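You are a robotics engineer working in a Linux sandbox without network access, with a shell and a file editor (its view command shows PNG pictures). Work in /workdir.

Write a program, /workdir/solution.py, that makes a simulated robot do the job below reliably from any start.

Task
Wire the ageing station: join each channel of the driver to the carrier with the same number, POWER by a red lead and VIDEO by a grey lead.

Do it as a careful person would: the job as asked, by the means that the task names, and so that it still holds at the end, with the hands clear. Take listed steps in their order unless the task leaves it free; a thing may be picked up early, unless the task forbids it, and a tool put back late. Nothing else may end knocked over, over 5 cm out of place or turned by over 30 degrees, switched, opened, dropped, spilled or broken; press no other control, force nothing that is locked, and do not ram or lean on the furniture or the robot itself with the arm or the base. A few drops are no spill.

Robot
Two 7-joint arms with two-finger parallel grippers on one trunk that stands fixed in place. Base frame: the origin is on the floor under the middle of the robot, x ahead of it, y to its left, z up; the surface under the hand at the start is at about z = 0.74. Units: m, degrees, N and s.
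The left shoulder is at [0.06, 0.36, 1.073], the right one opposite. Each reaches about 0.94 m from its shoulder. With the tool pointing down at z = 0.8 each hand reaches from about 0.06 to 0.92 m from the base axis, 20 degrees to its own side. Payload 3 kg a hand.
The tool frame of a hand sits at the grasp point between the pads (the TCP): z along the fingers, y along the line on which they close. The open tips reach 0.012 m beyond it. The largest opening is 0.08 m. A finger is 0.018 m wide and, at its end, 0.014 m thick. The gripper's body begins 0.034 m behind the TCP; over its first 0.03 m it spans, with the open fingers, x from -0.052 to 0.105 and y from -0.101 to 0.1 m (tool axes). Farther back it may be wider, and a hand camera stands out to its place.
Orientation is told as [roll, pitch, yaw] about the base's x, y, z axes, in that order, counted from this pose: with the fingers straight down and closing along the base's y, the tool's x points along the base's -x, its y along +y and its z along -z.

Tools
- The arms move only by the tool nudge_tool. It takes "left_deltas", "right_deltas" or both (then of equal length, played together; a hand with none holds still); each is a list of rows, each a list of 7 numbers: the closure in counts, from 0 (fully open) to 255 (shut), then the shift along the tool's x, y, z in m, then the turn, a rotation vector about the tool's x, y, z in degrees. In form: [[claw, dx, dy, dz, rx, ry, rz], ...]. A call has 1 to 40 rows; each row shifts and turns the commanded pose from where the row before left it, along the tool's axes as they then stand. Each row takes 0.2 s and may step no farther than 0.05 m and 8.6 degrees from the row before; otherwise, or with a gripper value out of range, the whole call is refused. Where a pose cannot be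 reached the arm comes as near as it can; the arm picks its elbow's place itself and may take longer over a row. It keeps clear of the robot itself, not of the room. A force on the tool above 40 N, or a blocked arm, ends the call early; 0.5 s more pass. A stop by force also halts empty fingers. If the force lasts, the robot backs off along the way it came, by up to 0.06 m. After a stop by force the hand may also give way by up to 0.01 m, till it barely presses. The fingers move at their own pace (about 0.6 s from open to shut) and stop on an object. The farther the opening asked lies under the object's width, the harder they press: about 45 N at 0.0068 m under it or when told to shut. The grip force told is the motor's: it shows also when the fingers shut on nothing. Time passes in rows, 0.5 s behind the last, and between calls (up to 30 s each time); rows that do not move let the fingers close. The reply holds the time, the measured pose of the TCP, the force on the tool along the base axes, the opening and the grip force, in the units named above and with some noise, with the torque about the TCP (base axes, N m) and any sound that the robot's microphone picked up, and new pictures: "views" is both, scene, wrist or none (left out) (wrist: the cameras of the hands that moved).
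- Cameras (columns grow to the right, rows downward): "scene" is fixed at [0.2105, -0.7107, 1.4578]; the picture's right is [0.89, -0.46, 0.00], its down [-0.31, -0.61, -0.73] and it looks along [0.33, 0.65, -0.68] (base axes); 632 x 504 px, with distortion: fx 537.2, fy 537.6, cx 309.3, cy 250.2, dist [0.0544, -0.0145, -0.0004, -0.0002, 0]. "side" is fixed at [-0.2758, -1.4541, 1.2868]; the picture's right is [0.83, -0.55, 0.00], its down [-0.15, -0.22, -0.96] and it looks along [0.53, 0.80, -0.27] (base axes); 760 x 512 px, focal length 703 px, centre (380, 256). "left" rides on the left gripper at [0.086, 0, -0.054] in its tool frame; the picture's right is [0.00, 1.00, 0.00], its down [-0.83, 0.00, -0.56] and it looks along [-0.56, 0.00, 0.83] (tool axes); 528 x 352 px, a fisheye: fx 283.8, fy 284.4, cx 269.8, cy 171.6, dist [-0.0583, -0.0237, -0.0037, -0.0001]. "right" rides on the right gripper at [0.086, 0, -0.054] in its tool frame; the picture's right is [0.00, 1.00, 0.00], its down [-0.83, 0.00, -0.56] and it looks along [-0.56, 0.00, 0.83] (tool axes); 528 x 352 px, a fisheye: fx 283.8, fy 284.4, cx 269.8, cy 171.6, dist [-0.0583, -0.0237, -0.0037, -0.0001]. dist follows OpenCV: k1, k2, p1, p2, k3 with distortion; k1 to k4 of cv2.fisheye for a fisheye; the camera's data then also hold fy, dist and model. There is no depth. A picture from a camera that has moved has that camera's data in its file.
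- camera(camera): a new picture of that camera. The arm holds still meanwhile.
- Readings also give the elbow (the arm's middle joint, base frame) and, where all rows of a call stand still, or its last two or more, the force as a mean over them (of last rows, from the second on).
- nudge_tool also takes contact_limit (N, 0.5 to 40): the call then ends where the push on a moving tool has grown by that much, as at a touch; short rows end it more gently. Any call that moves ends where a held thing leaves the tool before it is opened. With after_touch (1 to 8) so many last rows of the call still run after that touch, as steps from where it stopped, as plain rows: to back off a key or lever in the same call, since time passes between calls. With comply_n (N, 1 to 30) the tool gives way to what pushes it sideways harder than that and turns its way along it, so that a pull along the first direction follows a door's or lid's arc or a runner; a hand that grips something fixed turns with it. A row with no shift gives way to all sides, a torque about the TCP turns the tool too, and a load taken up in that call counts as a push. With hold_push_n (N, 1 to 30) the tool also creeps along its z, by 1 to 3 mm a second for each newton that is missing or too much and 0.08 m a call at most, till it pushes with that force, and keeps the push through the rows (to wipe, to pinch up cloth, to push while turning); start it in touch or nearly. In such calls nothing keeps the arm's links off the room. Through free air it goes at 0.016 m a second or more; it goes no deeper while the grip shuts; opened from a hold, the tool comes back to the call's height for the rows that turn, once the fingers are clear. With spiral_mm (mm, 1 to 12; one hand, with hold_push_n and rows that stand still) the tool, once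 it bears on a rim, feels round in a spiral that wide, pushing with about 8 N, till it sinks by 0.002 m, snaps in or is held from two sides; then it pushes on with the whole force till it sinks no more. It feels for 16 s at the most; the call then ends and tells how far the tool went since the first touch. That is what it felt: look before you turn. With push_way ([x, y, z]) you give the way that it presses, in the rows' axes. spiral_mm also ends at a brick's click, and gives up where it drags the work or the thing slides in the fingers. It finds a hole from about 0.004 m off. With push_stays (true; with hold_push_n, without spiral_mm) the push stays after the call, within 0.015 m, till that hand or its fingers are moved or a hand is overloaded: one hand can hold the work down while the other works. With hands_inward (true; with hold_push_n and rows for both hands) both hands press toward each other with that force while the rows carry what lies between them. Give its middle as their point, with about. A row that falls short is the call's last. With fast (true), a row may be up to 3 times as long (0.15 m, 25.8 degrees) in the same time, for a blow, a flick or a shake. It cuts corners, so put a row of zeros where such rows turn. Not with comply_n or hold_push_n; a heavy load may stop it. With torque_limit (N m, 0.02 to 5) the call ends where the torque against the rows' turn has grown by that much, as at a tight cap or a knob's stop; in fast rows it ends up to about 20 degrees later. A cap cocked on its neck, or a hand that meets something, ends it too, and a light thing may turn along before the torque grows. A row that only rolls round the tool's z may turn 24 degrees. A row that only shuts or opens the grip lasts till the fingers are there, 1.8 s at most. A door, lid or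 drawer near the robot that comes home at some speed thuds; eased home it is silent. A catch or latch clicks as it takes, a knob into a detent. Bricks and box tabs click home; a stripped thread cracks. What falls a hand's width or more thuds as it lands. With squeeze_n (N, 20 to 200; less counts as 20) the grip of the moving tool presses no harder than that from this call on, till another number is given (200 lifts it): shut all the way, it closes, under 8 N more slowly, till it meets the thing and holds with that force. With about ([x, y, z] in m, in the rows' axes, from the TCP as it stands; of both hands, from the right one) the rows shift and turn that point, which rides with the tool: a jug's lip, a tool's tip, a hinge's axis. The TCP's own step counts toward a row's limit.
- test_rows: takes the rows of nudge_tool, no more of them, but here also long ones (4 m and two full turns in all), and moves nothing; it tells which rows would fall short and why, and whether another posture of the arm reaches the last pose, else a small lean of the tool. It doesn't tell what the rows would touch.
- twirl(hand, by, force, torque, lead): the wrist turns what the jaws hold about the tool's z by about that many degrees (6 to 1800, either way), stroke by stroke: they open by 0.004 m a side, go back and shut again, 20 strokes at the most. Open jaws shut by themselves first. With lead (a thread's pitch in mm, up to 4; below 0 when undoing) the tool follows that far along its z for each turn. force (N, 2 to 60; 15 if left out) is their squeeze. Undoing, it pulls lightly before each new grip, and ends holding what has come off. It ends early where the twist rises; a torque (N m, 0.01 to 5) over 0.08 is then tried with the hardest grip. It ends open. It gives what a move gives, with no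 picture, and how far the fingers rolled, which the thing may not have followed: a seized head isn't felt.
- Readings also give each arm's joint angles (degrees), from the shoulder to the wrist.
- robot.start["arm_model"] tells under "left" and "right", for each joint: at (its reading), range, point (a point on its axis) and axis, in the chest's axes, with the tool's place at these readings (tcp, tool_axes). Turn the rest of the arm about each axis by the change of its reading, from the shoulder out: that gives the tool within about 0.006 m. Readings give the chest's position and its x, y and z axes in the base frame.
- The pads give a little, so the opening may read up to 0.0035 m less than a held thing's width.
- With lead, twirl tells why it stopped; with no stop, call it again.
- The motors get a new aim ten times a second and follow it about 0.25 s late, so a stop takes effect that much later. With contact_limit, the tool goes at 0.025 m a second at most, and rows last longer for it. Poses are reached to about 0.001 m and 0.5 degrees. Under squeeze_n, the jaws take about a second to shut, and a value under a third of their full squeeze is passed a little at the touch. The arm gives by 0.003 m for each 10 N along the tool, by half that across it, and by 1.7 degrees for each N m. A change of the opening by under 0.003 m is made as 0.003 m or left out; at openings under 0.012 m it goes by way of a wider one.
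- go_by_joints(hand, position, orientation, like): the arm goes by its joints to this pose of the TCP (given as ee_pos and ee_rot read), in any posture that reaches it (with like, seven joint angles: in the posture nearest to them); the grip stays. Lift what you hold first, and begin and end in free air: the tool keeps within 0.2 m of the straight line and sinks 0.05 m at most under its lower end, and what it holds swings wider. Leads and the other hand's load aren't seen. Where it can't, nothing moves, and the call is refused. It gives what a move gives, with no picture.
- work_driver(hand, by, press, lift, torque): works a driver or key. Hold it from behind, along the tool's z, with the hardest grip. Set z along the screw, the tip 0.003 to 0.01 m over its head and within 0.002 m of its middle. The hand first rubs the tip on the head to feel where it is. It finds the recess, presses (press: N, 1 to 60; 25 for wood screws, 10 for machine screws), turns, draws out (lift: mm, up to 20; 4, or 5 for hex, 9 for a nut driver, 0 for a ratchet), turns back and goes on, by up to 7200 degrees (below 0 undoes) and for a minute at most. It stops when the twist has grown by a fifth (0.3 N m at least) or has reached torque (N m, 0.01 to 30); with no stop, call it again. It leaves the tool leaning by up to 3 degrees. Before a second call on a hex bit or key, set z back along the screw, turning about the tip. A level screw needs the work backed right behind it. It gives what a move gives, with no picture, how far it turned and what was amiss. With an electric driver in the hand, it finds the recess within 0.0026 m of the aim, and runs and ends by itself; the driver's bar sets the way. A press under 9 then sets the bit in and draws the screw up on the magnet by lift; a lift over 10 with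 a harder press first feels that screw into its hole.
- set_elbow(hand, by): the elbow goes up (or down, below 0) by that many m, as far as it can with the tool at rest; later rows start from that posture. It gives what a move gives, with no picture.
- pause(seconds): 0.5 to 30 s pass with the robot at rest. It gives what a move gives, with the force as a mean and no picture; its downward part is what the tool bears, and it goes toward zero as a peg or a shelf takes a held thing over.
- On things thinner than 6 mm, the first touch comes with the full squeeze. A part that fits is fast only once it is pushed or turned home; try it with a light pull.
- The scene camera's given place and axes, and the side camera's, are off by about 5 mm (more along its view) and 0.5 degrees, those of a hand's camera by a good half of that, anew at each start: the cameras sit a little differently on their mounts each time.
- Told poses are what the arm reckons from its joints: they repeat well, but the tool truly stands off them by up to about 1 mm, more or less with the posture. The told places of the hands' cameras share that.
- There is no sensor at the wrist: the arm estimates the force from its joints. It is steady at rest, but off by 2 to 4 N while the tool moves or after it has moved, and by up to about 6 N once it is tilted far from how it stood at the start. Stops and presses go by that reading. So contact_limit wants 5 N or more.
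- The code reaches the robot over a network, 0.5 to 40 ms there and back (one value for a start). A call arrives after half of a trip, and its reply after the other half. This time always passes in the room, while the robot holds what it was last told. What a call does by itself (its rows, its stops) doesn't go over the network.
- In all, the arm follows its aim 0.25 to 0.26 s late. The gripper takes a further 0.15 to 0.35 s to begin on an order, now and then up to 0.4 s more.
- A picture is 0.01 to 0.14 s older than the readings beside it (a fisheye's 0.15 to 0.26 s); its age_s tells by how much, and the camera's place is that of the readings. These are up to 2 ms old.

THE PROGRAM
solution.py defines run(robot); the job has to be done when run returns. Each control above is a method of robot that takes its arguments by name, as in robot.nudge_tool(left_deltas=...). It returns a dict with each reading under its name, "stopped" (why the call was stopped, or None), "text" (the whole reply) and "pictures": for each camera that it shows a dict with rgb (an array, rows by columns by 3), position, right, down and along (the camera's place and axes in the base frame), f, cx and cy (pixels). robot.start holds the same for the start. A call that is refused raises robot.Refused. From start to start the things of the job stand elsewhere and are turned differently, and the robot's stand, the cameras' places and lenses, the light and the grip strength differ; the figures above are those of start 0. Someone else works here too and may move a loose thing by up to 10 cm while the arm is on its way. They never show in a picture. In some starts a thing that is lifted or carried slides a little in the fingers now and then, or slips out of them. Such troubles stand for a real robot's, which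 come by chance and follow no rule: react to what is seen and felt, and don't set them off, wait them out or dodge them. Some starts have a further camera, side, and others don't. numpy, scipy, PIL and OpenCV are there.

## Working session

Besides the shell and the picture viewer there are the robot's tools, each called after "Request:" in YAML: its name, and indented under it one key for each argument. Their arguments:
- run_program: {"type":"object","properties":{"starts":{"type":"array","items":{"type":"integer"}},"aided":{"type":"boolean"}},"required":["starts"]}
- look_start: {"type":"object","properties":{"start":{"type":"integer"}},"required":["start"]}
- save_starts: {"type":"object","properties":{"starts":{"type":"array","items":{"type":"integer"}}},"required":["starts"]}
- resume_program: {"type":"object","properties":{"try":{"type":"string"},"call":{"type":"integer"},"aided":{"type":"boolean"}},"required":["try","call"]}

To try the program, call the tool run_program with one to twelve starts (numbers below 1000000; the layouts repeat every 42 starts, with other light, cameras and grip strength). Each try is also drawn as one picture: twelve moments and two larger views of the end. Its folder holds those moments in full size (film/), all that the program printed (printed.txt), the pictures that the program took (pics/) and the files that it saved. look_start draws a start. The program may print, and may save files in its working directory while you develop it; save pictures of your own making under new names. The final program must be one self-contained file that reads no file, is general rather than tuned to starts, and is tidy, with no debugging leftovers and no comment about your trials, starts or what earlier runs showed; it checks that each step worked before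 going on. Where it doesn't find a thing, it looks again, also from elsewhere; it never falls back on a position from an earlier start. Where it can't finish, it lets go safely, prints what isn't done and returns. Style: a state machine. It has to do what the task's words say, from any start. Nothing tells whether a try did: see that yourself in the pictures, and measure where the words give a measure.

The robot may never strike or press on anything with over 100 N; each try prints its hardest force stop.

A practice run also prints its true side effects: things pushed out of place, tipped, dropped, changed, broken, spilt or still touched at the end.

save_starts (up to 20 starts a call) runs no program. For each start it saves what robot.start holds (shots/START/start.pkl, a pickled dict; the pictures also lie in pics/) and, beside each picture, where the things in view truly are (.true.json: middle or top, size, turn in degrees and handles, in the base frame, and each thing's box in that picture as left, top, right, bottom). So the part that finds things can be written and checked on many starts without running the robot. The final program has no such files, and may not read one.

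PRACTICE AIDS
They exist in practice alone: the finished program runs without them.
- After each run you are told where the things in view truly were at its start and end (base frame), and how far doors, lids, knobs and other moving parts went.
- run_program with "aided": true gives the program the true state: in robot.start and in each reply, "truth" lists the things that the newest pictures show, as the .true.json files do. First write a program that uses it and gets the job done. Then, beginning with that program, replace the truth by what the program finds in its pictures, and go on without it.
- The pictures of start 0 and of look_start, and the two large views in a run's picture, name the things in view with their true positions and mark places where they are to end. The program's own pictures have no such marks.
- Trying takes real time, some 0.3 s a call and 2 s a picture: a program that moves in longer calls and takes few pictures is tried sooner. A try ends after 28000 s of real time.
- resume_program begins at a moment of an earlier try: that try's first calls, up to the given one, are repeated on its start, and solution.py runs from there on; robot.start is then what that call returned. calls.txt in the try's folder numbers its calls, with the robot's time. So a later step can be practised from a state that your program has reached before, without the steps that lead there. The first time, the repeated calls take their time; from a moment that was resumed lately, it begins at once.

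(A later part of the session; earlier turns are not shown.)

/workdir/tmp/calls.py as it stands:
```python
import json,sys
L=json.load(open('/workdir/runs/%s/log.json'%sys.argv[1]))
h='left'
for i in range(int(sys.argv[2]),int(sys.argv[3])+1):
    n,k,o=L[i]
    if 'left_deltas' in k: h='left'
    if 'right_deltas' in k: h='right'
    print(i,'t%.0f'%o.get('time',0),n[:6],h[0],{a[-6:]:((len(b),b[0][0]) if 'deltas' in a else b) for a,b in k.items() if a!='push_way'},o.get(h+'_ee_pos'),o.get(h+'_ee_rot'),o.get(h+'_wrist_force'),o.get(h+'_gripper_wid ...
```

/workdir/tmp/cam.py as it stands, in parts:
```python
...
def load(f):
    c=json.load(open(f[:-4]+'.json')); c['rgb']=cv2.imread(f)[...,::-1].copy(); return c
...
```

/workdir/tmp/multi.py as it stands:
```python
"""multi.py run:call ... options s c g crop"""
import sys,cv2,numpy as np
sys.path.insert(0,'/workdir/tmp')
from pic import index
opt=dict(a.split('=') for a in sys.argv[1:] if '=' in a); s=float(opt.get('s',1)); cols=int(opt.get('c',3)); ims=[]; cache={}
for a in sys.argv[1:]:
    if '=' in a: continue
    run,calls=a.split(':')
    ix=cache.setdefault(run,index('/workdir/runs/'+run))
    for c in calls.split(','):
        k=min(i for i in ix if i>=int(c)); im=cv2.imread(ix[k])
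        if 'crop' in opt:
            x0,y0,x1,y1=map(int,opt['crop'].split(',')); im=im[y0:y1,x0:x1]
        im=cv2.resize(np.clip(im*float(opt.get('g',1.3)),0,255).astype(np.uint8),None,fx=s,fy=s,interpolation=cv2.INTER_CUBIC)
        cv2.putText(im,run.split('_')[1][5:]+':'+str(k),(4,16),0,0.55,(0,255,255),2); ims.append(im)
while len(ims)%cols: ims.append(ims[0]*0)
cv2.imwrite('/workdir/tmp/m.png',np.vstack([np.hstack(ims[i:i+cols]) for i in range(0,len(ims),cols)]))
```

```bash
cd /workdir; cat > tmp/t40.py <<'E'
import json,glob,numpy as np,sys
np.set_printoptions(precision=0,suppress=True,linewidth=220)
for d in sorted(sum((glob.glob('/workdir/runs/%s_start*'%r) for r in sys.argv[1:]),[])):
    try: L=json.load(open(d+'/log.json'))
    except Exception: continue
    out=d.split('/')[-1]
    for h in ('left','right'):
        R=np.array(L[0][2]['arm_model'][h]['range'])
        J=np.array([o[h+'_joint angles'] for n,k,o in L if h+'_joint angles' in o])
        m=np.minimum(J-R[:,0],R[:,1]-J).min(0)
        oor=[i for i,(n,k,o) in enumerate(L) if any('out of reach' in a and h in a for a in o)]
        out+=' | %s j1 %4.0f..%4.0f j3 %4.0f..%4.0f margin %s oor %d'%(h[0],J[:,0].min(),J[:,0].max(),J[:,2].min(),J[:,2].max(),m,len(oor))
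    print(out)
E
python3 tmp/t40.py 024 028 029; python3 - <<'E'
import json
L=json.load(open('/workdir/runs/029_start154/log.json'))
print(L[0][2]['arm_model'])
last=None
for i,(n,k,o) in enumerate(L[:800]):
    if 'right_deltas' in k:
        j=o['right_joint angles']
        if last is None or max(abs(a-b) for a,b in zip(j,last))>25:
            print(i,j,o['right_elbow'],o['right_ee_pos'],o['right_ee_rot']); last=j
E
```

```text
024_start102 | l j1   -2..  49 j3  -32..  14 margin [115.  44. 132.  17. 141.  39.  40.] oor 0 | r j1  -11..  53 j3  -50..  24 margin [111.  47. 114.  16. 107.  34.  61.] oor 0
024_start109 | l j1   -2..  81 j3  -62..  13 margin [ 83.  26. 102.  26. 105.  47.   3.] oor 0 | r j1  -14..  48 j3  -26..  26 margin [116.  32. 138.  26. 134.  44.  27.] oor 0
024_start117 | l j1    3..  54 j3  -42..  20 margin [110.  56. 122.   8. 112.  30.  55.] oor 0 | r j1   -6..  67 j3  -48..  24 margin [ 97.  48. 116.   8. 112.  29.  62.] oor 0
024_start118 | l j1   -4..  47 j3  -30..  12 margin [117.  27. 134.  26. 146.  49.  36.] oor 0 | r j1  -10..  61 j3  -29..  15 margin [103.  26. 135.  23. 131.  44.  56.] oor 0
024_start48 | l j1   -3..  46 j3  -35..  12 margin [118.  33. 129.  26. 145.  45.  64.] oor 0 | r j1  -12..  45 j3  -32..  16 margin [119.  32. 132.  26. 137.  44.  41.] oor 0
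024_start54 | l j1   -4..  49 j3  -27..  13 margin [115.  30. 137.  26. 138.  46.  61.] oor 0 | r j1   -9..  48 j3  -30..  14 margin [116.  32. 134.  26. 131.  44.  43.] oor 0
024_start55 | l j1   -5..  44 j3  -28..  16 margin [120.  35. 136.  26. 138.  43.  43.] oor 0 | r j1   -2..  67 j3  -40..   9 margin [ 97.  27. 124.  26. 126.  45.  61.] oor 0
024_start59 | l j1    2..  46 j3  -35..  11 margin [118.  30. 129.  26. 135.  46.  47.] oor 0 | r j1  -16..  48 j3  -30..  13 margin [116.  31. 134.  26. 133.  47.  61.] oor 0
024_start61 | l j1   -1..  43 j3  -38..  13 margin [121.  32. 126.  26. 124.  47.  65.] oor 0 | r j1   -6..  50 j3  -36..  12 margin [114.  33. 128.  26. 128.  45.  72.] oor 0
024_start69 | l j1    5..  49 j3  -33..  13 margin [115.  33. 131.  26. 130.  46.  40.] oor 0 | r j1  -10..  69 j3  -40..  15 margin [ 95.  34. 124.  26. 133.  43.   4.] oor 0
024_start71 | l j1    5..  48 j3  -30..  13 margin [116.  31. 134.  26. 132.  46.  56.] oor 0 | r j1   -5..  62 j3  -35..  12 margin [102.  31. 129.  26. 134.  44.  18.] oor 0
028_start127 | l j1    9..  62 j3  -40..  15 margin [102.  44. 124.  16. 124.  36.  55.] oor 0 | r j1   -9..  53 j3  -36..  22 margin [111.  47. 128.  16. 125.  34.  41.] oor 0
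028_start128 | l j1    1..  50 j3  -31..  11 margin [114.  36. 133.  22. 139.  42.  48.] oor 0 | r j1  -17..  54 j3  -40..  26 margin [110.  48. 124.  16. 121.  36.  41.] oor 0
028_start130 | l j1  -11..  52 j3  -29..  16 margin [112.  34. 135.  25. 143.  44.  47.] oor 0 | r j1  -11..  51 j3  -32..  19 margin [113.  42. 132.  25. 130.  39.  42.] oor 0
028_start131 | l j1    4..  57 j3  -44..  21 margin [107.  50. 120.   8. 116.  30.  26.] oor 0 | r j1   -9..  58 j3  -35..  23 margin [106.  47. 129.   7. 122.  28.  54.] oor 0
028_start133 | l j1   -8..  53 j3  -45..   9 margin [111.  31. 119.  26. 121.  45.  54.] oor 0 | r j1  -15..  49 j3  -33..  17 margin [115.  28. 131.  26. 136.  44.  46.] oor 0
028_start134 | l j1    4..  62 j3  -50..  17 margin [102.  40. 114.  25. 119.  40.  67.] oor 0 | r j1   -8..  49 j3  -44..  16 margin [115.  41. 120.  25. 118.  39.  66.] oor 0
028_start135 | l j1    2..  51 j3  -37..  19 margin [113.  46. 127.  17. 133.  35.  62.] oor 0 | r j1   -9..  51 j3  -31..  20 margin [113.  48. 133.  16. 128.  34.  48.] oor 0
028_start137 | l j1    2..  50 j3  -30..  11 margin [114.  40. 134.  26. 137.  47.  24.] oor 0 | r j1  -37..  51 j3  -34..  36 margin [113.  38. 128.  19. 133.  40.  32.] oor 0
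028_start140 | l j1    9..  54 j3  -41..  17 margin [110.  48. 123.   8. 117.  32.  51.] oor 0 | r j1  -10..  63 j3  -44..  28 margin [101.  58. 120.   7. 121.  28.  51.] oor 0
028_start141 | l j1    5..  48 j3  -36..  13 margin [116.  31. 128.  26. 130.  44.  57.] oor 0 | r j1  -11..  41 j3  -32..  19 margin [123.  37. 132.  25. 138.  40.  44.] oor 0
028_start142 | l j1   -1..  49 j3  -32..  14 margin [115.  43. 132.  17. 139.  39.  53.] oor 0 | r j1  -12..  74 j3  -38..  25 margin [ 90.  36. 126.  16. 135.  34.  51.] oor 0
029_start146 | l j1    2..  49 j3  -36..  11 margin [115.  40. 128.  26. 140.  47.  52.] oor 0 | r j1  -10..  52 j3  -35..  16 margin [112.  32. 129.  25. 126.  41.  36.] oor 0
029_start147 | l j1    3..  49 j3  -36..  19 margin [115.  46. 128.  16. 122.  34.  53.] oor 0 | r j1   -9..  51 j3  -43..  21 margin [113.  47. 121.  16. 112.  33.  70.] oor 0
029_start148 | l j1    7..  55 j3  -35..  12 margin [109.  32. 129.  26. 132.  44.  47.] oor 0 | r j1  -10..  65 j3  -32..  19 margin [ 99.  31. 132.  25. 131.  40.  48.] oor 0
029_start149 | l j1   10..  54 j3  -40..  13 margin [110.  44. 124.  17. 120.  38.  52.] oor 0 | r j1  -11..  50 j3  -38..  25 margin [114.  43. 126.  16. 115.  34.  61.] oor 0
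029_start152 | l j1    7..  54 j3  -33..  14 margin [110.  42. 131.  26. 130.  42.  50.] oor 0 | r j1  -12..  56 j3  -30..  18 margin [108.  36. 134.  25. 137.  38.  54.] oor 0
029_start154 | l j1    3..  71 j3  -46..  18 margin [ 93.  45. 118.  16. 112.  35.  62.] oor 0 | r j1   -3.. 164 j3 -164..  17 margin [-0. 26. -0. 16. 91. 34. -1.] oor 32
029_start156 | l j1    2..  57 j3  -39..  17 margin [107.  49. 125.  16. 132.  34.  46.] oor 0 | r j1   -7..  59 j3  -44..  20 margin [105.  46. 120.  16. 110.  34.  68.] oor 0
029_start157 | l j1   10..  56 j3  -41..  12 margin [108.  29. 123.  26. 127.  47.  53.] oor 0 | r j1  -12..  48 j3  -34..  19 margin [116.  41. 130.  25. 132.  41.  69.] oor 0
029_start158 | l j1    6..  57 j3  -38..  14 margin [107.  39. 126.  26. 124.  41.  59.] oor 0 | r j1  -11..  51 j3  -33..  19 margin [113.  40. 131.  25. 124.  39.  45.] oor 0
029_start161 | l j1    6..  52 j3  -40..  14 margin [112.  39. 124.  25. 127.  41.  57.] oor 0 | r j1   -7..  58 j3  -36..  17 margin [106.  41. 128.  25. 125.  39.  61.] oor 0
029_start163 | l j1   -2..  51 j3  -32..  19 margin [113.  40. 132.  25. 132.  39.   9.] oor 0 | r j1   -3..  66 j3  -36..  12 margin [ 98.  30. 128.  25. 123.  40.  66.] oor 0
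{'left': {'at': [7.12, -4.61, 4.9, 135.08, 0.5, 49.46, 11.68], 'range': [[-164.0, 164.0], [-99.0, 99.0], [-164.0, 164.0], [6.0, 174.0], [-164.0, 164.0], [-33.0, 179.0], [-209.0, 119.0]], 'point': [[0.06, 0.36, 0.0], [0.06, 0.36, 0.0], [0.0348, 0.3631, 0.315], [0.1152, 0.346, 0.3216], [0.4536, 0.2754, 0.135], [0.4536, 0.2754, 0.135], [0.5398, 0.2576, 0.0281]], 'axis': [[0.0, 0.0, -1.0], [0.1239, 0.9923, 0.0], [0.0798, -0.01, -0.9968], [0.2079, 0.9781, 0.0069], [-0.7449, 0.1538, 0.6492], [0.2024, 0.9793, 0.0003], [-0.001, -0.0001, 1.0]], 'slides': [False, False, False, False, False, False, False], 'tcp': [0.5399, 0.2576, -0.0719], 'tool_axes': [[-1.0, 0.0, -0.001], [0.0, 1.0, 0.0001], [0.001, 0.0001, -1.0]]}, 'right': {'at': [16.42, -10.51, 5.34, 133.41, 1.18, 57.08, 21.12], 'range': [[-164.0, 164.0], [-99.0, 99.0], [-164.0, 164.0], [6.0, 174.0], [-164.0, 164.0], [-33.0, 179.0], [-209.0, 119.0]], 'point': [[0.06, -0.36, 0.0], [0.06, -0.36, 0.0], [0.0047, -0.3763, 0.3107], [0.08, -0.3461, 0.3257], [0.4221, -0.2127, 0.1861], [0.4221, -0.2127, 0.1861], [0.5042, -0.1811, 0.0791]], 'axis': [[0.0, 0.0, 1.0], [-0.2826, 0.9592, 0.0], [-0.1749, -0.0515, 0.9832], [-0.3692, 0.9292, -0.017], [0.7833, 0.3013, -0.5438], [-0.3588, 0.9334, 0.0003], [-0.0005, 0.0002, -1.0]], 'slides': [False, False, False, False, False, False, False], 'tcp': [0.5041, -0.1811, -0.0209], 'tool_axes': [[-1.0, 0.0015, 0.0005], [0.0015, 1.0, 0.0002], [-0.0005, 0.0002, -1.0]]}}
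1 [-2.8, -27.5, -20.3, 147.6, -10.6, 59.0, -15.5] [-0.0188, -0.385, 1.3888] [0.4192, -0.5209, 1.0531] [0.2, 0.0, 0.0]
27 [12.2, 28.5, -6.5, 127.1, 13.4, 0.7, -6.1] [0.2801, -0.3221, 1.3119] [0.6789, -0.3222, 0.8436] [0.0, -24.0, -0.1]
30 [19.5, 32.9, -11.1, 114.6, 10.6, 28.6, 1.4] [0.2909, -0.295, 1.2941] [0.6751, -0.2719, 0.8192] [0.0, -4.8, -0.1]
33 [44.6, 35.1, -29.1, 117.8, 6.0, 17.0, 41.7] [0.2591, -0.219, 1.29] [0.682, -0.2068, 0.8408] [-0.1, -19.8, -25.1]
36 [5.1, 30.5, 7.8, 121.4, 4.0, 8.9, -17.7] [0.2889, -0.328, 1.304] [0.6814, -0.2169, 0.8406] [-0.1, -20.1, 25.0]
42 [55.4, 39.6, -36.1, 112.0, -7.3, 25.3, 37.6] [0.243, -0.179, 1.274] [0.6827, -0.1586, 0.8467] [-17.9, -20.2, -0.1]
51 [32.5, 32.4, -10.5, 88.6, 13.5, 78.2, 17.8] [0.2689, -0.2449, 1.2961] [0.6241, -0.0795, 0.9495] [0.1, 19.7, -0.1]
57 [15.6, 23.4, -21.6, 104.3, 6.9, 73.8, -8.8] [0.2571, -0.337, 1.332] [0.6243, -0.3998, 0.9495] [0.2, 19.8, -0.1]
60 [20.1, -9.8, -19.0, 158.1, -9.6, 20.2, 9.6] [0.091, -0.377, 1.398] [0.4854, -0.3404, 0.9262] [0.1, -11.2, 0.0]
63 [28.9, -0.8, -1.6, 147.1, -12.2, 24.4, 38.1] [0.1299, -0.3241, 1.39] [0.4867, -0.1409, 0.9259] [0.0, -10.9, -0.1]
66 [10.6, -30.4, -32.5, 147.1, -18.1, 60.5, -9.0] [-0.0298, -0.4219, 1.3809] [0.421, -0.5185, 1.0526] [0.1, 0.0, 0.1]
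83 [23.3, 23.7, -21.4, 104.0, 9.4, 74.2, -2.2] [0.2531, -0.3101, 1.3319] [0.6246, -0.315, 0.9486] [-0.1, 20.0, 0.1]
86 [36.4, -3.7, -14.2, 150.9, -13.2, 22.9, 34.0] [0.1203, -0.3409, 1.393] [0.4858, -0.1839, 0.9252] [0.0, -11.1, -0.2]
89 [34.5, 35.1, -11.1, 84.4, 14.6, 80.1, 19.2] [0.273, -0.2329, 1.2851] [0.6247, -0.0538, 0.9493] [0.0, 20.1, 0.2]
92 [30.9, 24.8, -11.1, 128.4, 10.1, 27.7, -4.6] [0.245, -0.268, 1.326] [0.5716, -0.1845, 0.8158] [0.0, 0.1, 16.5]
119 [23.7, 23.9, -17.5, 102.9, 9.5, 74.3, 2.6] [0.253, -0.302, 1.3301] [0.6251, -0.2701, 0.9493] [-0.2, 19.8, -0.4]
122 [38.4, -0.5, -11.3, 147.0, -12.8, 24.1, 38.6] [0.131, -0.324, 1.3902] [0.4884, -0.1409, 0.925] [0.0, -11.1, -0.2]
125 [34.1, 38.6, -7.0, 78.1, 13.8, 81.5, 24.0] [0.282, -0.222, 1.2688] [0.6251, -0.0102, 0.9497] [0.1, 19.9, -0.3]
128 [24.2, 25.6, -1.6, 126.4, 0.6, 28.0, -39.8] [0.2531, -0.2752, 1.322] [0.57, -0.1485, 0.8152] [-0.3, 0.2, 62.1]
136 [33.7, 39.7, -12.0, 107.8, 13.6, 33.4, 13.1] [0.2891, -0.228, 1.2651] [0.6456, -0.1266, 0.784] [0.0, -0.5, -0.1]
155 [27.3, 25.6, -16.3, 100.1, 11.3, 75.2, 6.5] [0.2551, -0.2849, 1.3239] [0.625, -0.2136, 0.9493] [0.2, 19.8, 0.0]
158 [45.2, 3.7, -11.9, 141.3, -11.7, 26.4, 43.8] [0.143, -0.2999, 1.3831] [0.4881, -0.0843, 0.9254] [0.1, -10.9, -0.3]
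161 [36.5, 45.9, -6.2, 65.6, 14.7, 86.3, 28.2] [0.2939, -0.1979, 1.2338] [0.6262, 0.0454, 0.9506] [-0.1, 20.0, 0.0]
164 [43.4, 29.1, -13.9, 121.2, 13.3, 31.1, 46.8] [0.236, -0.221, 1.31] [0.5634, -0.0819, 0.8161] [0.1, 0.1, -27.0]
172 [25.9, 37.2, -9.6, 112.1, 11.4, 31.8, 8.7] [0.2961, -0.2599, 1.2749] [0.6469, -0.1905, 0.7833] [0.1, 0.3, -0.1]
189 [24.7, 26.8, -9.8, 97.3, 9.6, 76.0, 11.2] [0.2611, -0.2829, 1.3182] [0.6255, -0.1768, 0.9498] [-0.3, 20.1, 0.0]
192 [43.5, 6.6, -6.5, 137.0, -12.7, 28.2, 47.5] [0.1519, -0.2861, 1.3779] [0.4869, -0.0466, 0.9259] [-0.1, -11.0, 0.3]
195 [34.4, 52.4, 1.1, 54.5, 10.2, 90.0, 33.7] [0.3069, -0.189, 1.2012] [0.6248, 0.0841, 0.9486] [-0.4, 20.1, 0.0]
198 [28.7, 33.6, 0.8, 111.5, -1.1, 34.9, -12.7] [0.2729, -0.2421, 1.2901] [0.5985, -0.0552, 0.8154] [-0.1, 0.1, 43.0]
206 [34.2, 44.5, -5.8, 97.7, 7.5, 38.1, 24.4] [0.296, -0.2098, 1.2411] [0.6453, -0.0363, 0.7827] [0.5, 0.2, -0.2]
223 [7.1, -28.9, -29.9, 147.3, -15.4, 59.3, -11.7] [-0.0241, -0.4119, 1.3838] [0.4216, -0.5212, 1.0489] [0.7, -0.1, 0.1]
297 [15.7, 24.3, -22.3, 103.6, 7.4, 74.0, -9.8] [0.2609, -0.336, 1.3291] [0.6261, -0.4051, 0.9466] [0.3, 20.0, 0.2]
301 [25.4, -7.9, -15.3, 156.2, -10.6, 20.8, 19.4] [0.101, -0.365, 1.3971] [0.4867, -0.2753, 0.9255] [0.3, -11.1, 0.2]
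304 [29.3, 28.5, -12.4, 95.0, 12.2, 76.8, 12.4] [0.262, -0.2668, 1.3119] [0.6244, -0.1449, 0.9494] [0.1, 20.1, 0.2]
307 [24.8, 24.6, -12.4, 129.2, 11.6, 27.0, -4.1] [0.253, -0.2899, 1.327] [0.5875, -0.2539, 0.8158] [0.1, -0.2, 7.3]
334 [16.8, 22.6, -18.7, 105.0, 7.0, 73.3, -4.7] [0.2529, -0.3289, 1.335] [0.6239, -0.3599, 0.9495] [0.1, 19.6, -0.2]
337 [27.1, -6.2, -10.8, 154.1, -11.2, 21.5, 26.6] [0.1089, -0.3529, 1.396] [0.4864, -0.2304, 0.9261] [0.2, -11.2, -0.3]
340 [29.3, 30.9, -8.5, 90.8, 11.8, 77.5, 16.8] [0.269, -0.2571, 1.3021] [0.6245, -0.1012, 0.9496] [0.1, 19.8, 0.0]
343 [25.6, 24.6, -10.6, 128.5, 9.8, 27.7, 5.6] [0.252, -0.285, 1.326] [0.5843, -0.2276, 0.8165] [0.1, 0.1, 1.6]
352 [31.5, 42.5, -8.0, 101.5, 8.7, 36.7, 18.6] [0.2988, -0.2271, 1.251] [0.6581, -0.095, 0.7837] [-0.3, 0.1, 0.0]
369 [8.8, -30.4, -31.6, 148.1, -17.3, 59.2, -10.3] [-0.0309, -0.418, 1.381] [0.4184, -0.521, 1.0492] [0.4, -0.5, 0.1]
626 [12.8, 27.2, -28.7, 101.1, 8.0, 74.2, -18.9] [0.2722, -0.352, 1.321] [0.6248, -0.4952, 0.9465] [0.2, 19.7, 0.2]
629 [21.3, -9.6, -24.0, 158.4, -9.8, 18.9, 6.2] [0.092, -0.3829, 1.3969] [0.4864, -0.3651, 0.9233] [0.2, -11.7, 0.0]
632 [26.0, 24.6, -16.8, 101.7, 10.8, 74.5, 4.8] [0.2529, -0.292, 1.3271] [0.6241, -0.2352, 0.9487] [0.3, 19.7, 0.0]
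638 [29.3, -8.5, -21.5, 157.2, -12.9, 19.5, 19.4] [0.1003, -0.372, 1.397] [0.4862, -0.2887, 0.924] [0.4, -11.8, -0.1]
641 [19.8, 24.9, -28.4, 104.1, 9.5, 73.6, -12.4] [0.261, -0.3301, 1.3291] [0.624, -0.4186, 0.9471] [0.3, 19.6, -0.1]
644 [32.8, 19.0, -22.8, 135.4, 17.2, 19.5, -4.2] [0.2241, -0.2921, 1.3471] [0.5918, -0.2883, 0.8526] [0.1, -8.4, -0.1]
657 [49.2, -5.3, -26.6, 149.9, -4.4, 34.9, 30.3] [0.117, -0.3512, 1.394] [0.4566, -0.1914, 0.9197] [-0.1, -0.1, -4.0]
658 [40.4, 30.0, -27.0, 95.7, 18.2, 78.0, 7.0] [0.2531, -0.245, 1.3099] [0.6249, -0.1606, 0.95] [-0.1, 20.1, 0.2]
661 [40.8, -9.9, -34.1, 156.6, -18.2, 21.3, 22.9] [0.1, -0.3859, 1.3961] [0.486, -0.2902, 0.9263] [0.3, -11.3, 0.1]
664 [30.4, 28.4, -41.0, 103.3, 15.4, 75.5, -17.1] [0.2641, -0.303, 1.3211] [0.625, -0.4202, 0.9498] [0.2, 19.9, 0.3]
670 [49.9, -6.9, -33.6, 153.6, -18.5, 22.4, 32.8] [0.1141, -0.367, 1.395] [0.4852, -0.2238, 0.9258] [0.0, -11.2, -0.2]
673 [45.5, 34.3, -28.3, 89.6, 22.3, 80.3, 11.0] [0.255, -0.2179, 1.293] [0.6231, -0.0938, 0.9499] [0.2, 20.0, 0.1]
676 [49.6, 17.4, -31.5, 138.6, 19.6, 19.5, 1.5] [0.1971, -0.265, 1.354] [0.5613, -0.2257, 0.858] [0.3, -8.3, 0.3]
689 [64.2, 2.6, -43.8, 141.7, 3.1, 36.7, 45.1] [0.1441, -0.3179, 1.3861] [0.5048, -0.1967, 0.9185] [-0.2, 0.2, -27.1]
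690 [48.3, 35.5, -32.0, 89.4, 24.4, 81.0, 9.6] [0.2522, -0.21, 1.2901] [0.623, -0.0942, 0.9479] [0.1, 20.2, 0.2]
693 [58.2, -7.8, -42.6, 153.6, -21.5, 22.8, 34.5] [0.117, -0.374, 1.3939] [0.4839, -0.2242, 0.9249] [0.0, -11.1, 0.1]
696 [41.2, 30.4, -46.7, 103.8, 20.5, 77.0, -14.1] [0.2569, -0.2679, 1.317] [0.6225, -0.3536, 0.9475] [0.3, 20.5, 0.2]
700 [62.2, 21.0, -41.8, 137.3, 28.4, 21.6, -2.5] [0.1879, -0.235, 1.3462] [0.5604, -0.2149, 0.8565] [-0.5, -8.2, -0.2]
709 [84.5, 14.1, -65.4, 138.0, 15.2, 31.8, 32.2] [0.145, -0.2581, 1.371] [0.5498, -0.2113, 0.9191] [0.1, -6.9, -24.5]
710 [55.1, 39.4, -40.8, 87.3, 30.3, 83.7, 7.5] [0.2469, -0.1869, 1.2771] [0.6239, -0.0833, 0.9483] [-0.1, 20.2, 0.1]
713 [74.8, -9.2, -58.1, 152.3, -27.7, 24.2, 40.8] [0.1261, -0.385, 1.392] [0.4847, -0.2108, 0.9252] [-0.1, -11.2, 0.0]
717 [46.4, 33.5, -52.5, 102.8, 24.5, 78.7, -15.7] [0.257, -0.249, 1.3089] [0.6253, -0.3449, 0.9493] [0.1, 20.3, 0.0]
720 [69.3, 23.6, -48.7, 136.6, 35.9, 24.4, -8.3] [0.18, -0.2168, 1.3409] [0.5598, -0.2173, 0.8582] [-0.3, -7.7, -0.1]
733 [98.4, -3.1, -77.4, 145.2, -5.6, 35.4, 29.9] [0.1398, -0.3481, 1.39] [0.486, -0.1929, 0.9185] [-0.1, -0.3, -4.3]
734 [57.1, 41.3, -44.2, 86.7, 33.0, 85.2, 5.8] [0.2459, -0.1789, 1.2709] [0.6237, -0.0837, 0.946] [0.1, 20.7, 0.3]
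738 [82.6, -11.7, -67.1, 151.6, -32.4, 25.7, 43.8] [0.131, -0.4021, 1.389] [0.4871, -0.2152, 0.9259] [0.2, -11.0, -0.5]
741 [132.6, -36.0, -122.8, 102.9, -26.5, 79.2, 20.1] [0.261, -0.4758, 1.3021] [0.625, -0.3462, 0.9501] [0.3, 20.1, -0.1]
744 [144.3, -30.4, -131.9, 133.7, -56.9, 30.8, 77.7] [0.264, -0.4309, 1.3179] [0.5519, -0.2147, 0.8241] [-0.2, -7.1, -19.4]
754 [161.4, -66.3, -123.3, 90.7, -55.7, 63.5, 53.8] [0.373, -0.3931, 1.1591] [0.6491, -0.0654, 0.7848] [0.2, 7.3, 0.2]
774 [133.4, -55.8, -104.6, 98.5, -43.3, 88.0, 40.3] [0.306, -0.503, 1.2332] [0.6263, -0.24, 0.9484] [0.2, 19.9, -0.1]
777 [75.4, -51.5, -83.2, 151.3, -73.3, 51.8, 47.3] [0.0781, -0.6139, 1.2771] [0.4875, -0.3692, 0.9247] [0.2, -11.2, -0.1]
780 [112.2, -54.8, -106.1, 96.3, -48.4, 92.5, 17.0] [0.2359, -0.5821, 1.236] [0.6256, -0.5, 0.9474] [0.6, 20.4, 0.3]
783 [149.6, -20.0, -152.8, 140.4, -22.6, 23.4, 118.6] [0.2321, -0.417, 1.3449] [0.5374, -0.3584, 0.8153] [-0.2, 0.2, -102.3]
791 [144.9, -36.6, -124.5, 99.4, -22.4, 79.9, 27.4] [0.284, -0.434, 1.299] [0.6255, -0.235, 0.9609] [0.9, 20.5, 0.5]
795 [126.2, 15.5, -120.7, 156.6, 32.0, 23.1, -22.6] [0.0909, -0.283, 1.389] [0.4871, -0.3609, 0.9249] [-0.1, -11.4, -0.1]
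798 [125.7, -34.9, -129.2, 99.8, -28.1, 80.1, 6.2] [0.242, -0.504, 1.302] [0.6248, -0.4893, 0.9493] [0.1, 19.9, 0.2]
```

```bash
cd /workdir; echo 148; python3 tmp/calls.py 029_start148 632 637; echo 154; python3 tmp/calls.py 029_start154 572 585;  python3 tmp/calls.py 029_start154 680 686; echo 163; python3 tmp/calls.py 029_start163 619 630; python3 tmp/calls.py 029_start163 716 721; python3 - <<'E'
import json
for s,i in ((148,636),(154,579),(154,683),(163,624),(163,627),(163,719)):
    L=json.load(open('/workdir/runs/029_start%d/log.json'%s))
    o=L[i][2]; print(s,i,{k:v for k,v in o.items() if 'stops' in k or 'stopped' in k or not (k.startswith('left_') or k.startswith('right_') or 'chest' in k)})
E
```

```text
148
632 t1003 nudge_ r {'deltas': (1, 172)} [0.638, -0.4798, 0.8175] [-0.2, 0.2, -74.8] [0.2, 1.6, 0.0] 0.0264  
633 t1004 nudge_ r {'deltas': (1, 172)} [0.638, -0.4796, 0.802] [-0.2, 0.2, -74.7] [0.7, 1.2, 1.6] 0.0264  
634 t1006 nudge_ r {'deltas': (9, 172), '_limit': 10} [0.6364, -0.4801, 0.7663] [-0.1, -0.3, -74.8] [0.6, 2.6, 2.3] 0.0264  
635 t1007 nudge_ r {'deltas': (5, 172), '_limit': 8} [0.6371, -0.4799, 0.753] [0.1, 0.1, -74.4] [0.2, 1.7, 1.8] 0.0264  
636 t1008 nudge_ r {'deltas': (2, 255)} [0.6369, -0.4799, 0.7532] [0.0, 0.1, -74.5] [1.3, 1.1, 2.4] 0.015 stopped in row 1 (right hand): the force on the to 
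637 t1016 nudge_ r {'deltas': (30, 255), '_limit': 13.0} [0.6953, -0.4437, 0.7827] [-0.1, -0.1, 0.1] [0.4, 1.6, 3.0] 0.015  
154
572 t887 nudge_ l {'deltas': (1, 242)} [0.6208, 0.1654, 0.8047] [0.2, 0.2, -0.3] [-1.2, 1.1, 0.3] 0.0041  
573 t890 nudge_ l {'deltas': (12, 242), '_limit': 10} [0.6198, 0.1477, 0.7673] [0.2, 0.2, -0.2] [-1.5, 2.3, 0.2] 0.0037  
574 t890 nudge_ l {'deltas': (2, 242), '_limit': 12} [0.6199, 0.1479, 0.7675] [0.2, 0.2, -0.2] [-1.7, 2.0, 0.1] 0.0037  
575 t892 nudge_ l {'deltas': (5, 242), 'push_n': 5} [0.62, 0.148, 0.7642] [0.1, 0.1, -0.2] [-3.1, 1.0, 5.7] 0.0037  
576 t894 nudge_ l {'deltas': (8, 242), 'push_n': 5, '_limit': 15} [0.618, 0.16, 0.7644] [0.0, 0.1, -0.3] [-1.6, -5.3, 3.7] 0.0044  
577 t895 nudge_ l {'deltas': (2, 242), '_limit': 12} [0.6176, 0.1586, 0.7649] [0.0, 0.1, 0.1] [-0.5, 0.7, 0.0] 0.0041  
578 t896 nudge_ l {'deltas': (5, 242), 'push_n': 5} [0.6178, 0.1585, 0.7644] [-0.1, 0.0, 0.1] [-2.6, 1.1, 4.9] 0.0041  
579 t898 nudge_ l {'deltas': (8, 242), 'push_n': 5, '_limit': 15} [0.6176, 0.1617, 0.7647] [0.0, 0.1, 0.1] [-1.2, 0.1, 1.0] 0.0041 stopped in row 4 (left hand): the force on the too 
580 t899 nudge_ l {'deltas': (2, 242), '_limit': 12} [0.6168, 0.1651, 0.7679] [0.0, 0.1, 0.1] [-1.3, -0.9, -1.1] 0.0041  
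581 t900 nudge_ l {'deltas': (5, 242), 'push_n': 5} [0.6172, 0.1647, 0.7644] [-0.1, 0.1, 0.1] [-4.3, 0.8, 4.5] 0.0037  
582 t902 nudge_ l {'deltas': (8, 242), 'push_n': 5, '_limit': 15} [0.6158, 0.177, 0.7646] [-0.5, -0.2, 0.0] [0.7, -5.6, 4.7] 0.0044  
583 t903 nudge_ l {'deltas': (2, 242), '_limit': 12} [0.6143, 0.177, 0.7647] [0.4, 0.2, 0.1] [-0.8, -0.1, -0.3] 0.0041  
584 t905 nudge_ l {'deltas': (5, 242), 'push_n': 5} [0.6144, 0.1764, 0.7644] [0.2, 0.2, 0.0] [-3.1, 0.6, 4.4] 0.0037  
585 t907 nudge_ l {'deltas': (8, 242), 'push_n': 5, '_limit': 15} [0.6125, 0.1882, 0.7645] [0.0, 0.0, -0.1] [0.2, -6.0, 3.5] 0.0044  
680 t1101 nudge_ r {'deltas': (1, 204)} [0.522, -0.2038, 0.8233] [-0.1, -0.1, -26.8] [0.6, -0.1, 2.4] 0.0156  
681 t1102 nudge_ r {'deltas': (1, 204)} [0.5221, -0.2041, 0.8085] [-0.1, -0.1, -26.8] [-0.3, 1.3, 2.5] 0.0156  
682 t1104 nudge_ r {'deltas': (9, 204), '_limit': 10} [0.5217, -0.2016, 0.7729] [-0.1, -0.1, -26.8] [0.2, 1.3, 2.7] 0.0156  
683 t1106 nudge_ r {'deltas': (7, 204), '_limit': 8} [0.5217, -0.2023, 0.7522] [0.1, 0.2, -27.2] [0.5, 1.3, 1.5] 0.0156 stopped in row 7 (right hand): the force on the to 
684 t1107 nudge_ r {'deltas': (2, 255)} [0.5217, -0.2024, 0.7522] [0.1, 0.2, -27.2] [0.9, 1.9, 2.3] 0.0024  
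685 t1109 nudge_ r {'deltas': (14, 255), '_limit': 10} [0.507, -0.1966, 0.7578] [0.2, 0.0, -27.2] [6.5, -1.5, 3.3] 0.0024 stopped in row 7 (right hand): the force on the to 
686 t1111 nudge_ r {'deltas': (2, 210)} [0.5072, -0.1966, 0.7582] [0.2, -0.1, -27.1] [2.0, 1.6, 1.8] 0.0143  
163
619 t931 nudge_ l {'deltas': (1, 242)} [0.6716, 0.1672, 0.8208] [-0.2, 0.0, 49.8] [-1.1, 0.2, -0.9] 0.0036  
620 t931 nudge_ l {'deltas': (1, 242)} [0.6716, 0.1671, 0.8063] [-0.2, 0.0, 49.8] [-1.2, 0.7, -0.4] 0.0036  
621 t934 nudge_ l {'deltas': (11, 242), '_limit': 10} [0.6592, 0.177, 0.7692] [0.2, -0.1, 49.8] [1.5, -0.6, -0.7] 0.0036  
622 t935 nudge_ l {'deltas': (2, 242), '_limit': 12} [0.6592, 0.177, 0.769] [0.3, -0.1, 49.8] [1.6, -0.6, -0.7] 0.0036  
623 t936 nudge_ l {'deltas': (5, 242), 'push_n': 5} [0.6597, 0.1766, 0.765] [0.2, -0.1, 49.8] [-0.1, -1.8, 3.9] 0.0036  
624 t939 nudge_ l {'deltas': (8, 242), 'push_n': 5, '_limit': 15} [0.6718, 0.1707, 0.765] [0.3, -0.1, 49.8] [0.0, 0.0, 0.8] 0.0036 stopped in row 8 (left hand): the force on the too 
625 t940 nudge_ l {'deltas': (4, 242), '_limit': 12} [0.6684, 0.1736, 0.7703] [0.2, -0.1, 49.8] [1.1, -1.2, -1.2] 0.0036  
626 t942 nudge_ l {'deltas': (5, 242), 'push_n': 5} [0.6686, 0.1736, 0.7651] [0.2, -0.2, 49.8] [-0.1, 0.8, 5.2] 0.0036  
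627 t944 nudge_ l {'deltas': (8, 242), 'push_n': 5, '_limit': 15} [0.6773, 0.1704, 0.7649] [0.3, -0.1, 49.9] [-1.4, 0.6, 0.5] 0.0038 stopped in row 8 (left hand): the force on the too 
628 t945 nudge_ l {'deltas': (3, 242), '_limit': 12} [0.6754, 0.1685, 0.7707] [0.2, -0.2, 49.8] [-0.4, 1.1, -1.7] 0.0036  
629 t946 nudge_ l {'deltas': (5, 242), 'push_n': 5} [0.6754, 0.1687, 0.7651] [0.3, -0.1, 49.8] [-2.8, 0.6, 5.1] 0.0038  
630 t948 nudge_ l {'deltas': (8, 242), 'push_n': 5, '_limit': 15} [0.6889, 0.1615, 0.7681] [0.4, 0.0, 49.8] [-6.1, -1.5, 7.8] 0.0038  
716 t1088 nudge_ l {'deltas': (1, 185)} [0.6715, 0.3952, 0.8171] [-3.0, 0.3, 70.2] [-1.2, 0.1, -0.4] 0.0224  
717 t1089 nudge_ l {'deltas': (1, 185)} [0.6718, 0.3957, 0.8027] [-3.0, 0.3, 70.2] [-0.8, 0.8, 0.2] 0.0224  
718 t1091 nudge_ l {'deltas': (9, 185), '_limit': 10} [0.6711, 0.3954, 0.7672] [-3.2, -0.1, 70.2] [-0.4, 0.0, 1.6] 0.0224  
719 t1093 nudge_ l {'deltas': (4, 185), '_limit': 8} [0.6725, 0.3953, 0.757] [-2.8, -0.1, 70.1] [0.1, -0.7, -1.3] 0.0224 stopped in row 4 (left hand): the force on the too 
720 t1094 nudge_ l {'deltas': (2, 255)} [0.6725, 0.3953, 0.7572] [-2.8, -0.1, 70.1] [0.2, -0.6, -0.9] 0.0111  
721 t1102 nudge_ l {'deltas': (29, 255), '_limit': 13.0} [0.6971, 0.3542, 0.7868] [-1.8, -0.1, 0.3] [-1.4, -0.6, 0.1] 0.0111  
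148 636 {'stopped': 'stopped in row 1 (right hand): the force on the tool passed its limit at 40 N (the readings are from after the stop); the commanded pose is now the measured one', 'time': 1008.2, "right joints allow a turn about the tool's z of": [90.0, -310.0], 'stops so far': '1, the hardest at 40 N', 'stopped in row 1 (right hand)': 'the force on the tool passed its limit at 40 N (the readings are from after the stop); the commanded pose is now the measured one', 'pictures': {}, 'text': ''}
154 579 {'stopped': 'stopped in row 4 (left hand): the force on the tool passed its limit at 40 N (the readings are from after the stop); the commanded pose is now the measured one', 'time': 897.7, "left joints allow a turn about the tool's z of": [260.0, -140.0], 'stops so far': '1, the hardest at 40 N', 'stopped in row 4 (left hand)': 'the force on the tool passed its limit at 40 N (the readings are from after the stop); the commanded pose is now the measured one', 'pictures': {}, 'text': ''}
154 683 {'stopped': 'stopped in row 7 (right hand): the force on the tool passed its limit at 40 N (the readings are from after the stop); the commanded pose is now the measured one', 'time': 1106.0, "right joints allow a turn about the tool's z of": [120.0, -300.0], 'stops so far': '2, the hardest at 40 N', 'stopped in row 7 (right hand)': 'the force on the tool passed its limit at 40 N (the readings are from after the stop); the commanded pose is now the measured one', 'pictures': {}, 'text': ''}
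163 624 {'stopped': 'stopped in row 8 (left hand): the force on the tool passed its limit at 40 N (the readings are from after the stop); the commanded pose is now the measured one', 'time': 938.7, "left joints allow a turn about the tool's z of": [310.0, -80.0], 'stops so far': '1, the hardest at 40 N', 'stopped in row 8 (left hand)': 'the force on the tool passed its limit at 40 N (the readings are from after the stop); the commanded pose is now the measured one', 'pictures': {}, 'text': ''}
163 627 {'stopped': 'stopped in row 8 (left hand): the force on the tool passed its limit at 40 N (the readings are from after the stop); the commanded pose is now the measured one', 'time': 943.5, "left joints allow a turn about the tool's z of": [310.0, -80.0], 'stops so far': '2, the hardest at 40 N', 'stopped in row 8 (left hand)': 'the force on the tool passed its limit at 40 N (the readings are from after the stop); the commanded pose is now the measured one', 'pictures': {}, 'text': ''}
163 719 {'stopped': 'stopped in row 4 (left hand): the force on the tool passed its limit at 40 N (the readings are from after the stop); the commanded pose is now the measured one', 'time': 1093.2, "left joints allow a turn about the tool's z of": [310.0, -90.0], 'stops so far': '3, the hardest at 40 N', 'stopped in row 4 (left hand)': 'the force on the tool passed its limit at 40 N (the readings are from after the stop); the commanded pose is now the measured one', 'pictures': {}, 'text': ''}
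```

```bash
cd /workdir; cat > tmp/t41.py <<'E'
import json,glob,numpy as np,sys
rows=[]
for d in sorted(sum((glob.glob('/workdir/runs/%s_start*'%r) for r in sys.argv[1:]),[])):
    try: L=json.load(open(d+'/log.json'))
    except Exception: continue
    for i,(n,k,o) in enumerate(L):
        for h,s in (('left',1),('right',-1)):
            if h+'_deltas' in k and o[h+'_ee_pos'][2]<0.77 and k[h+'_deltas'][0][0]==255 and len(k[h+'_deltas'])==2:
                p=o[h+'_ee_pos']; az=np.degrees(np.arctan2(p[1]-s*0.36,p[0]-0.06)); yaw=o[h+'_ee_rot'][2]
                rows.append((s*(yaw-az),o[h+'_joint angles'],yaw,az,d.split('/')[-1],i,h))
rows.sort(key=lambda r:-r[0])
print(len(rows))
for r in rows[:25]+rows[-6:]: print('%.0f'%r[0],r[1],'yaw %.0f az %.0f'%r[2:4],*r[4:])
E
python3 tmp/t41.py 018 019 020 021 022 023 024 025 026 027 028 029
```

```text
749
128 [47.9, 47.8, -25.8, 102.2, 32.4, 37.1, 107.8] yaw 104 az -23 029_start163 587 left
127 [69.4, 54.2, -32.1, 95.0, 29.9, 44.5, 111.7] yaw -87 az 40 024_start69 517 right
121 [57.9, 45.9, -14.8, 103.0, 19.2, 33.3, 109.2] yaw 78 az -43 024_start109 210 left
120 [56.7, 32.8, -26.1, 134.6, 42.8, 20.3, 88.9] yaw 96 az -24 018_start81 747 left
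114 [52.9, 34.5, -20.8, 128.5, 33.3, 21.9, 89.7] yaw -86 az 28 018_start80 231 right
113 [59.2, 35.3, -28.5, 130.4, 43.2, 24.0, 82.1] yaw -88 az 25 018_start80 251 right
112 [40.9, 24.9, -19.1, 148.8, 47.9, 11.0, 76.6] yaw 100 az -12 028_start131 660 left
110 [40.6, 35.9, -17.9, 124.3, 27.4, 23.1, 90.6] yaw 90 az -20 028_start137 547 left
108 [44.4, 39.9, -28.3, 121.2, 39.4, 28.3, 81.7] yaw -96 az 13 018_start78 688 right
108 [59.9, 50.5, -23.0, 97.0, 17.7, 39.0, 100.6] yaw -70 az 38 024_start71 441 right
102 [30.0, 45.4, -13.6, 103.2, 17.8, 33.6, 91.2] yaw -86 az 17 024_start109 371 right
102 [44.7, 43.1, -32.2, 113.4, 37.4, 40.8, 77.2] yaw -90 az 12 018_start78 651 right
101 [33.9, 29.5, -22.0, 139.4, 40.9, 16.5, 71.4] yaw -96 az 5 018_start66 630 right
98 [33.4, 41.0, -24.1, 116.7, 33.5, 29.0, 75.5] yaw 91 az -7 024_start69 659 left
93 [50.0, 39.3, -22.6, 118.8, 30.9, 28.0, 72.2] yaw -68 az 25 018_start78 531 right
93 [29.4, 41.1, -13.1, 111.8, 17.9, 28.9, 80.7] yaw 77 az -16 024_start118 636 left
92 [60.7, 49.8, -24.8, 99.2, 31.1, 38.1, 72.9] yaw -54 az 37 018_start45 687 right
90 [40.1, 41.7, -22.7, 114.1, 31.2, 30.4, 69.2] yaw 74 az -16 029_start148 565 left
89 [30.2, 32.2, -21.8, 133.4, 35.5, 19.8, 63.8] yaw -86 az 3 028_start135 635 right
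89 [22.6, 37.4, -19.2, 121.5, 27.9, 24.8, 69.7] yaw -88 az 1 028_start133 286 right
89 [26.6, 52.5, -7.3, 88.0, 9.9, 37.4, 83.0] yaw -68 az 20 024_start109 473 right
89 [32.8, 37.9, -20.1, 120.7, 28.7, 26.0, 68.9] yaw -78 az 10 029_start146 142 right
89 [43.4, 49.3, -9.0, 94.7, 11.2, 36.6, 82.0] yaw -54 az 35 029_start146 570 right
88 [34.9, 39.1, -24.3, 120.4, 34.2, 27.0, 65.0] yaw 80 az -8 029_start152 561 left
88 [37.4, 48.6, -1.9, 95.0, 2.1, 36.5, 87.1] yaw -53 az 36 028_start137 476 right
-61 [2.7, 32.3, 1.8, 128.6, -3.5, 19.2, -58.3] yaw 66 az 5 028_start130 348 right
-65 [20.0, 49.3, 14.3, 95.1, -18.1, 38.0, -54.0] yaw -98 az -33 018_start80 142 left
-67 [8.5, 47.1, 23.0, 103.6, -29.7, 35.2, -48.0] yaw 98 az 31 024_start109 577 right
-67 [7.2, 25.2, -5.0, 145.2, 12.6, 10.0, -76.2] yaw 66 az -0 028_start142 345 right
-98 [-14.6, 22.9, 10.3, 150.8, -30.6, 7.3, -75.6] yaw 101 az 2 028_start137 683 right
-105 [0.5, 23.2, 0.1, 149.3, -0.5, 7.8, -104.3] yaw 105 az 1 028_start142 365 right
```

```bash
cd /workdir; python3 - <<'E'
import json,glob
for d in sorted(glob.glob('/workdir/runs/*_start*')):
    try: L=json.load(open(d+'/log.json'))
    except Exception: continue
    out=[]
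    for i,(n,k,o) in enumerate(L):
        s=o.get('stopped') or ''
        if 'passed its limit' in s or 'block' in s:
            h='left' if 'left' in s else 'right'
            out.append('%d:%s z%.4f n%d c%d %s'%(i,s.split('limit at')[-1][:5],o[h+'_ee_pos'][2],len(k.get(h+'_deltas',[])),k.get(h+'_deltas',[[0]])[0][0],o[h+'_wrist_force']))
    if out: print(d.split('/')[-1],out)
E
```

```text
013_start4 ['442: 41 N z0.7837 n1 c255 [-6.0, -2.6, 1.7]', '443: 46 N z0.7831 n8 c255 [-6.2, -2.2, 1.2]', '446: 45 N z0.8022 n6 c188 [-2.8, -0.8, -7.8]', '701: 61 N z0.8677 n5 c0 [0.3, -6.2, -8.3]', '704: 52 N z0.8654 n4 c0 [4.7, -1.9, -8.3]', '707: 48 N z0.8881 n5 c0 [3.2, 3.6, -10.0]', '736: 51 N z0.8960 n6 c0 [1.4, 3.3, -5.1]', '739: 45 N z0.8865 n4 c0 [5.2, -5.5, -7.1]', '742: 50 N z0.8916 n5 c0 [4.8, -6.7, -7.5]', '779: 47 N z0.8553 n5 c0 [4.7, -6.3, -6.7]', '782: 54 N z0.8553 n4 c0 [7.6, -3.3, -10.1]', '785: 47 N z0.8838 n6 c0 [4.8, 3.9, -10.1]']
013_start5 ['501: 40 N z0.7535 n5 c166 [0.7, -0.6, 0.8]', '534: 40 N z0.7533 n5 c201 [0.6, -0.7, -0.1]']
014_start0 ['703: 40 N z0.7640 n4 c175 [-1.1, 0.6, 1.5]', '828: 40 N z0.7637 n2 c210 [-2.4, -0.4, 2.4]']
014_start1 ['745: 40 N z0.7536 n2 c255 [-0.1, 2.8, -1.7]']
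017_start0 ['309: 40 N z0.7558 n4 c185 [-1.6, -0.3, 0.6]']
021_start60 ['50: 40 N z0.7644 n23 c242 [0.5, -0.5, 0.2]']
022_start60 ['61: 40 N z0.7640 n4 c242 [-3.2, -0.9, 4.1]']
024_start102 ['482: 40 N z0.7641 n8 c242 [1.0, -0.5, -0.5]', '511: 40 N z0.7644 n8 c242 [1.0, -1.8, 1.1]']
024_start55 ['503: 40 N z0.7859 n1 c255 [9.8, -1.4, -3.1]']
025_start48 ['326: 41 N z0.7848 n1 c255 [-7.7, -1.7, 2.0]']
029_start148 ['636: 40 N z0.7532 n2 c255 [1.3, 1.1, 2.4]']
029_start154 ['579: 40 N z0.7647 n8 c242 [-1.2, 0.1, 1.0]', '683: 40 N z0.7522 n7 c204 [0.5, 1.3, 1.5]']
029_start163 ['624: 40 N z0.7650 n8 c242 [0.0, 0.0, 0.8]', '627: 40 N z0.7649 n8 c242 [-1.4, 0.6, 0.5]', '719: 40 N z0.7570 n4 c185 [0.1, -0.7, -1.3]']
```

```bash
cd /workdir; python3 tmp/multi.py 029_start148:631 029_start154:569,678 029_start163:617,715 029_start154:785 c=3 s=1.2
```

```text
(no output)
```

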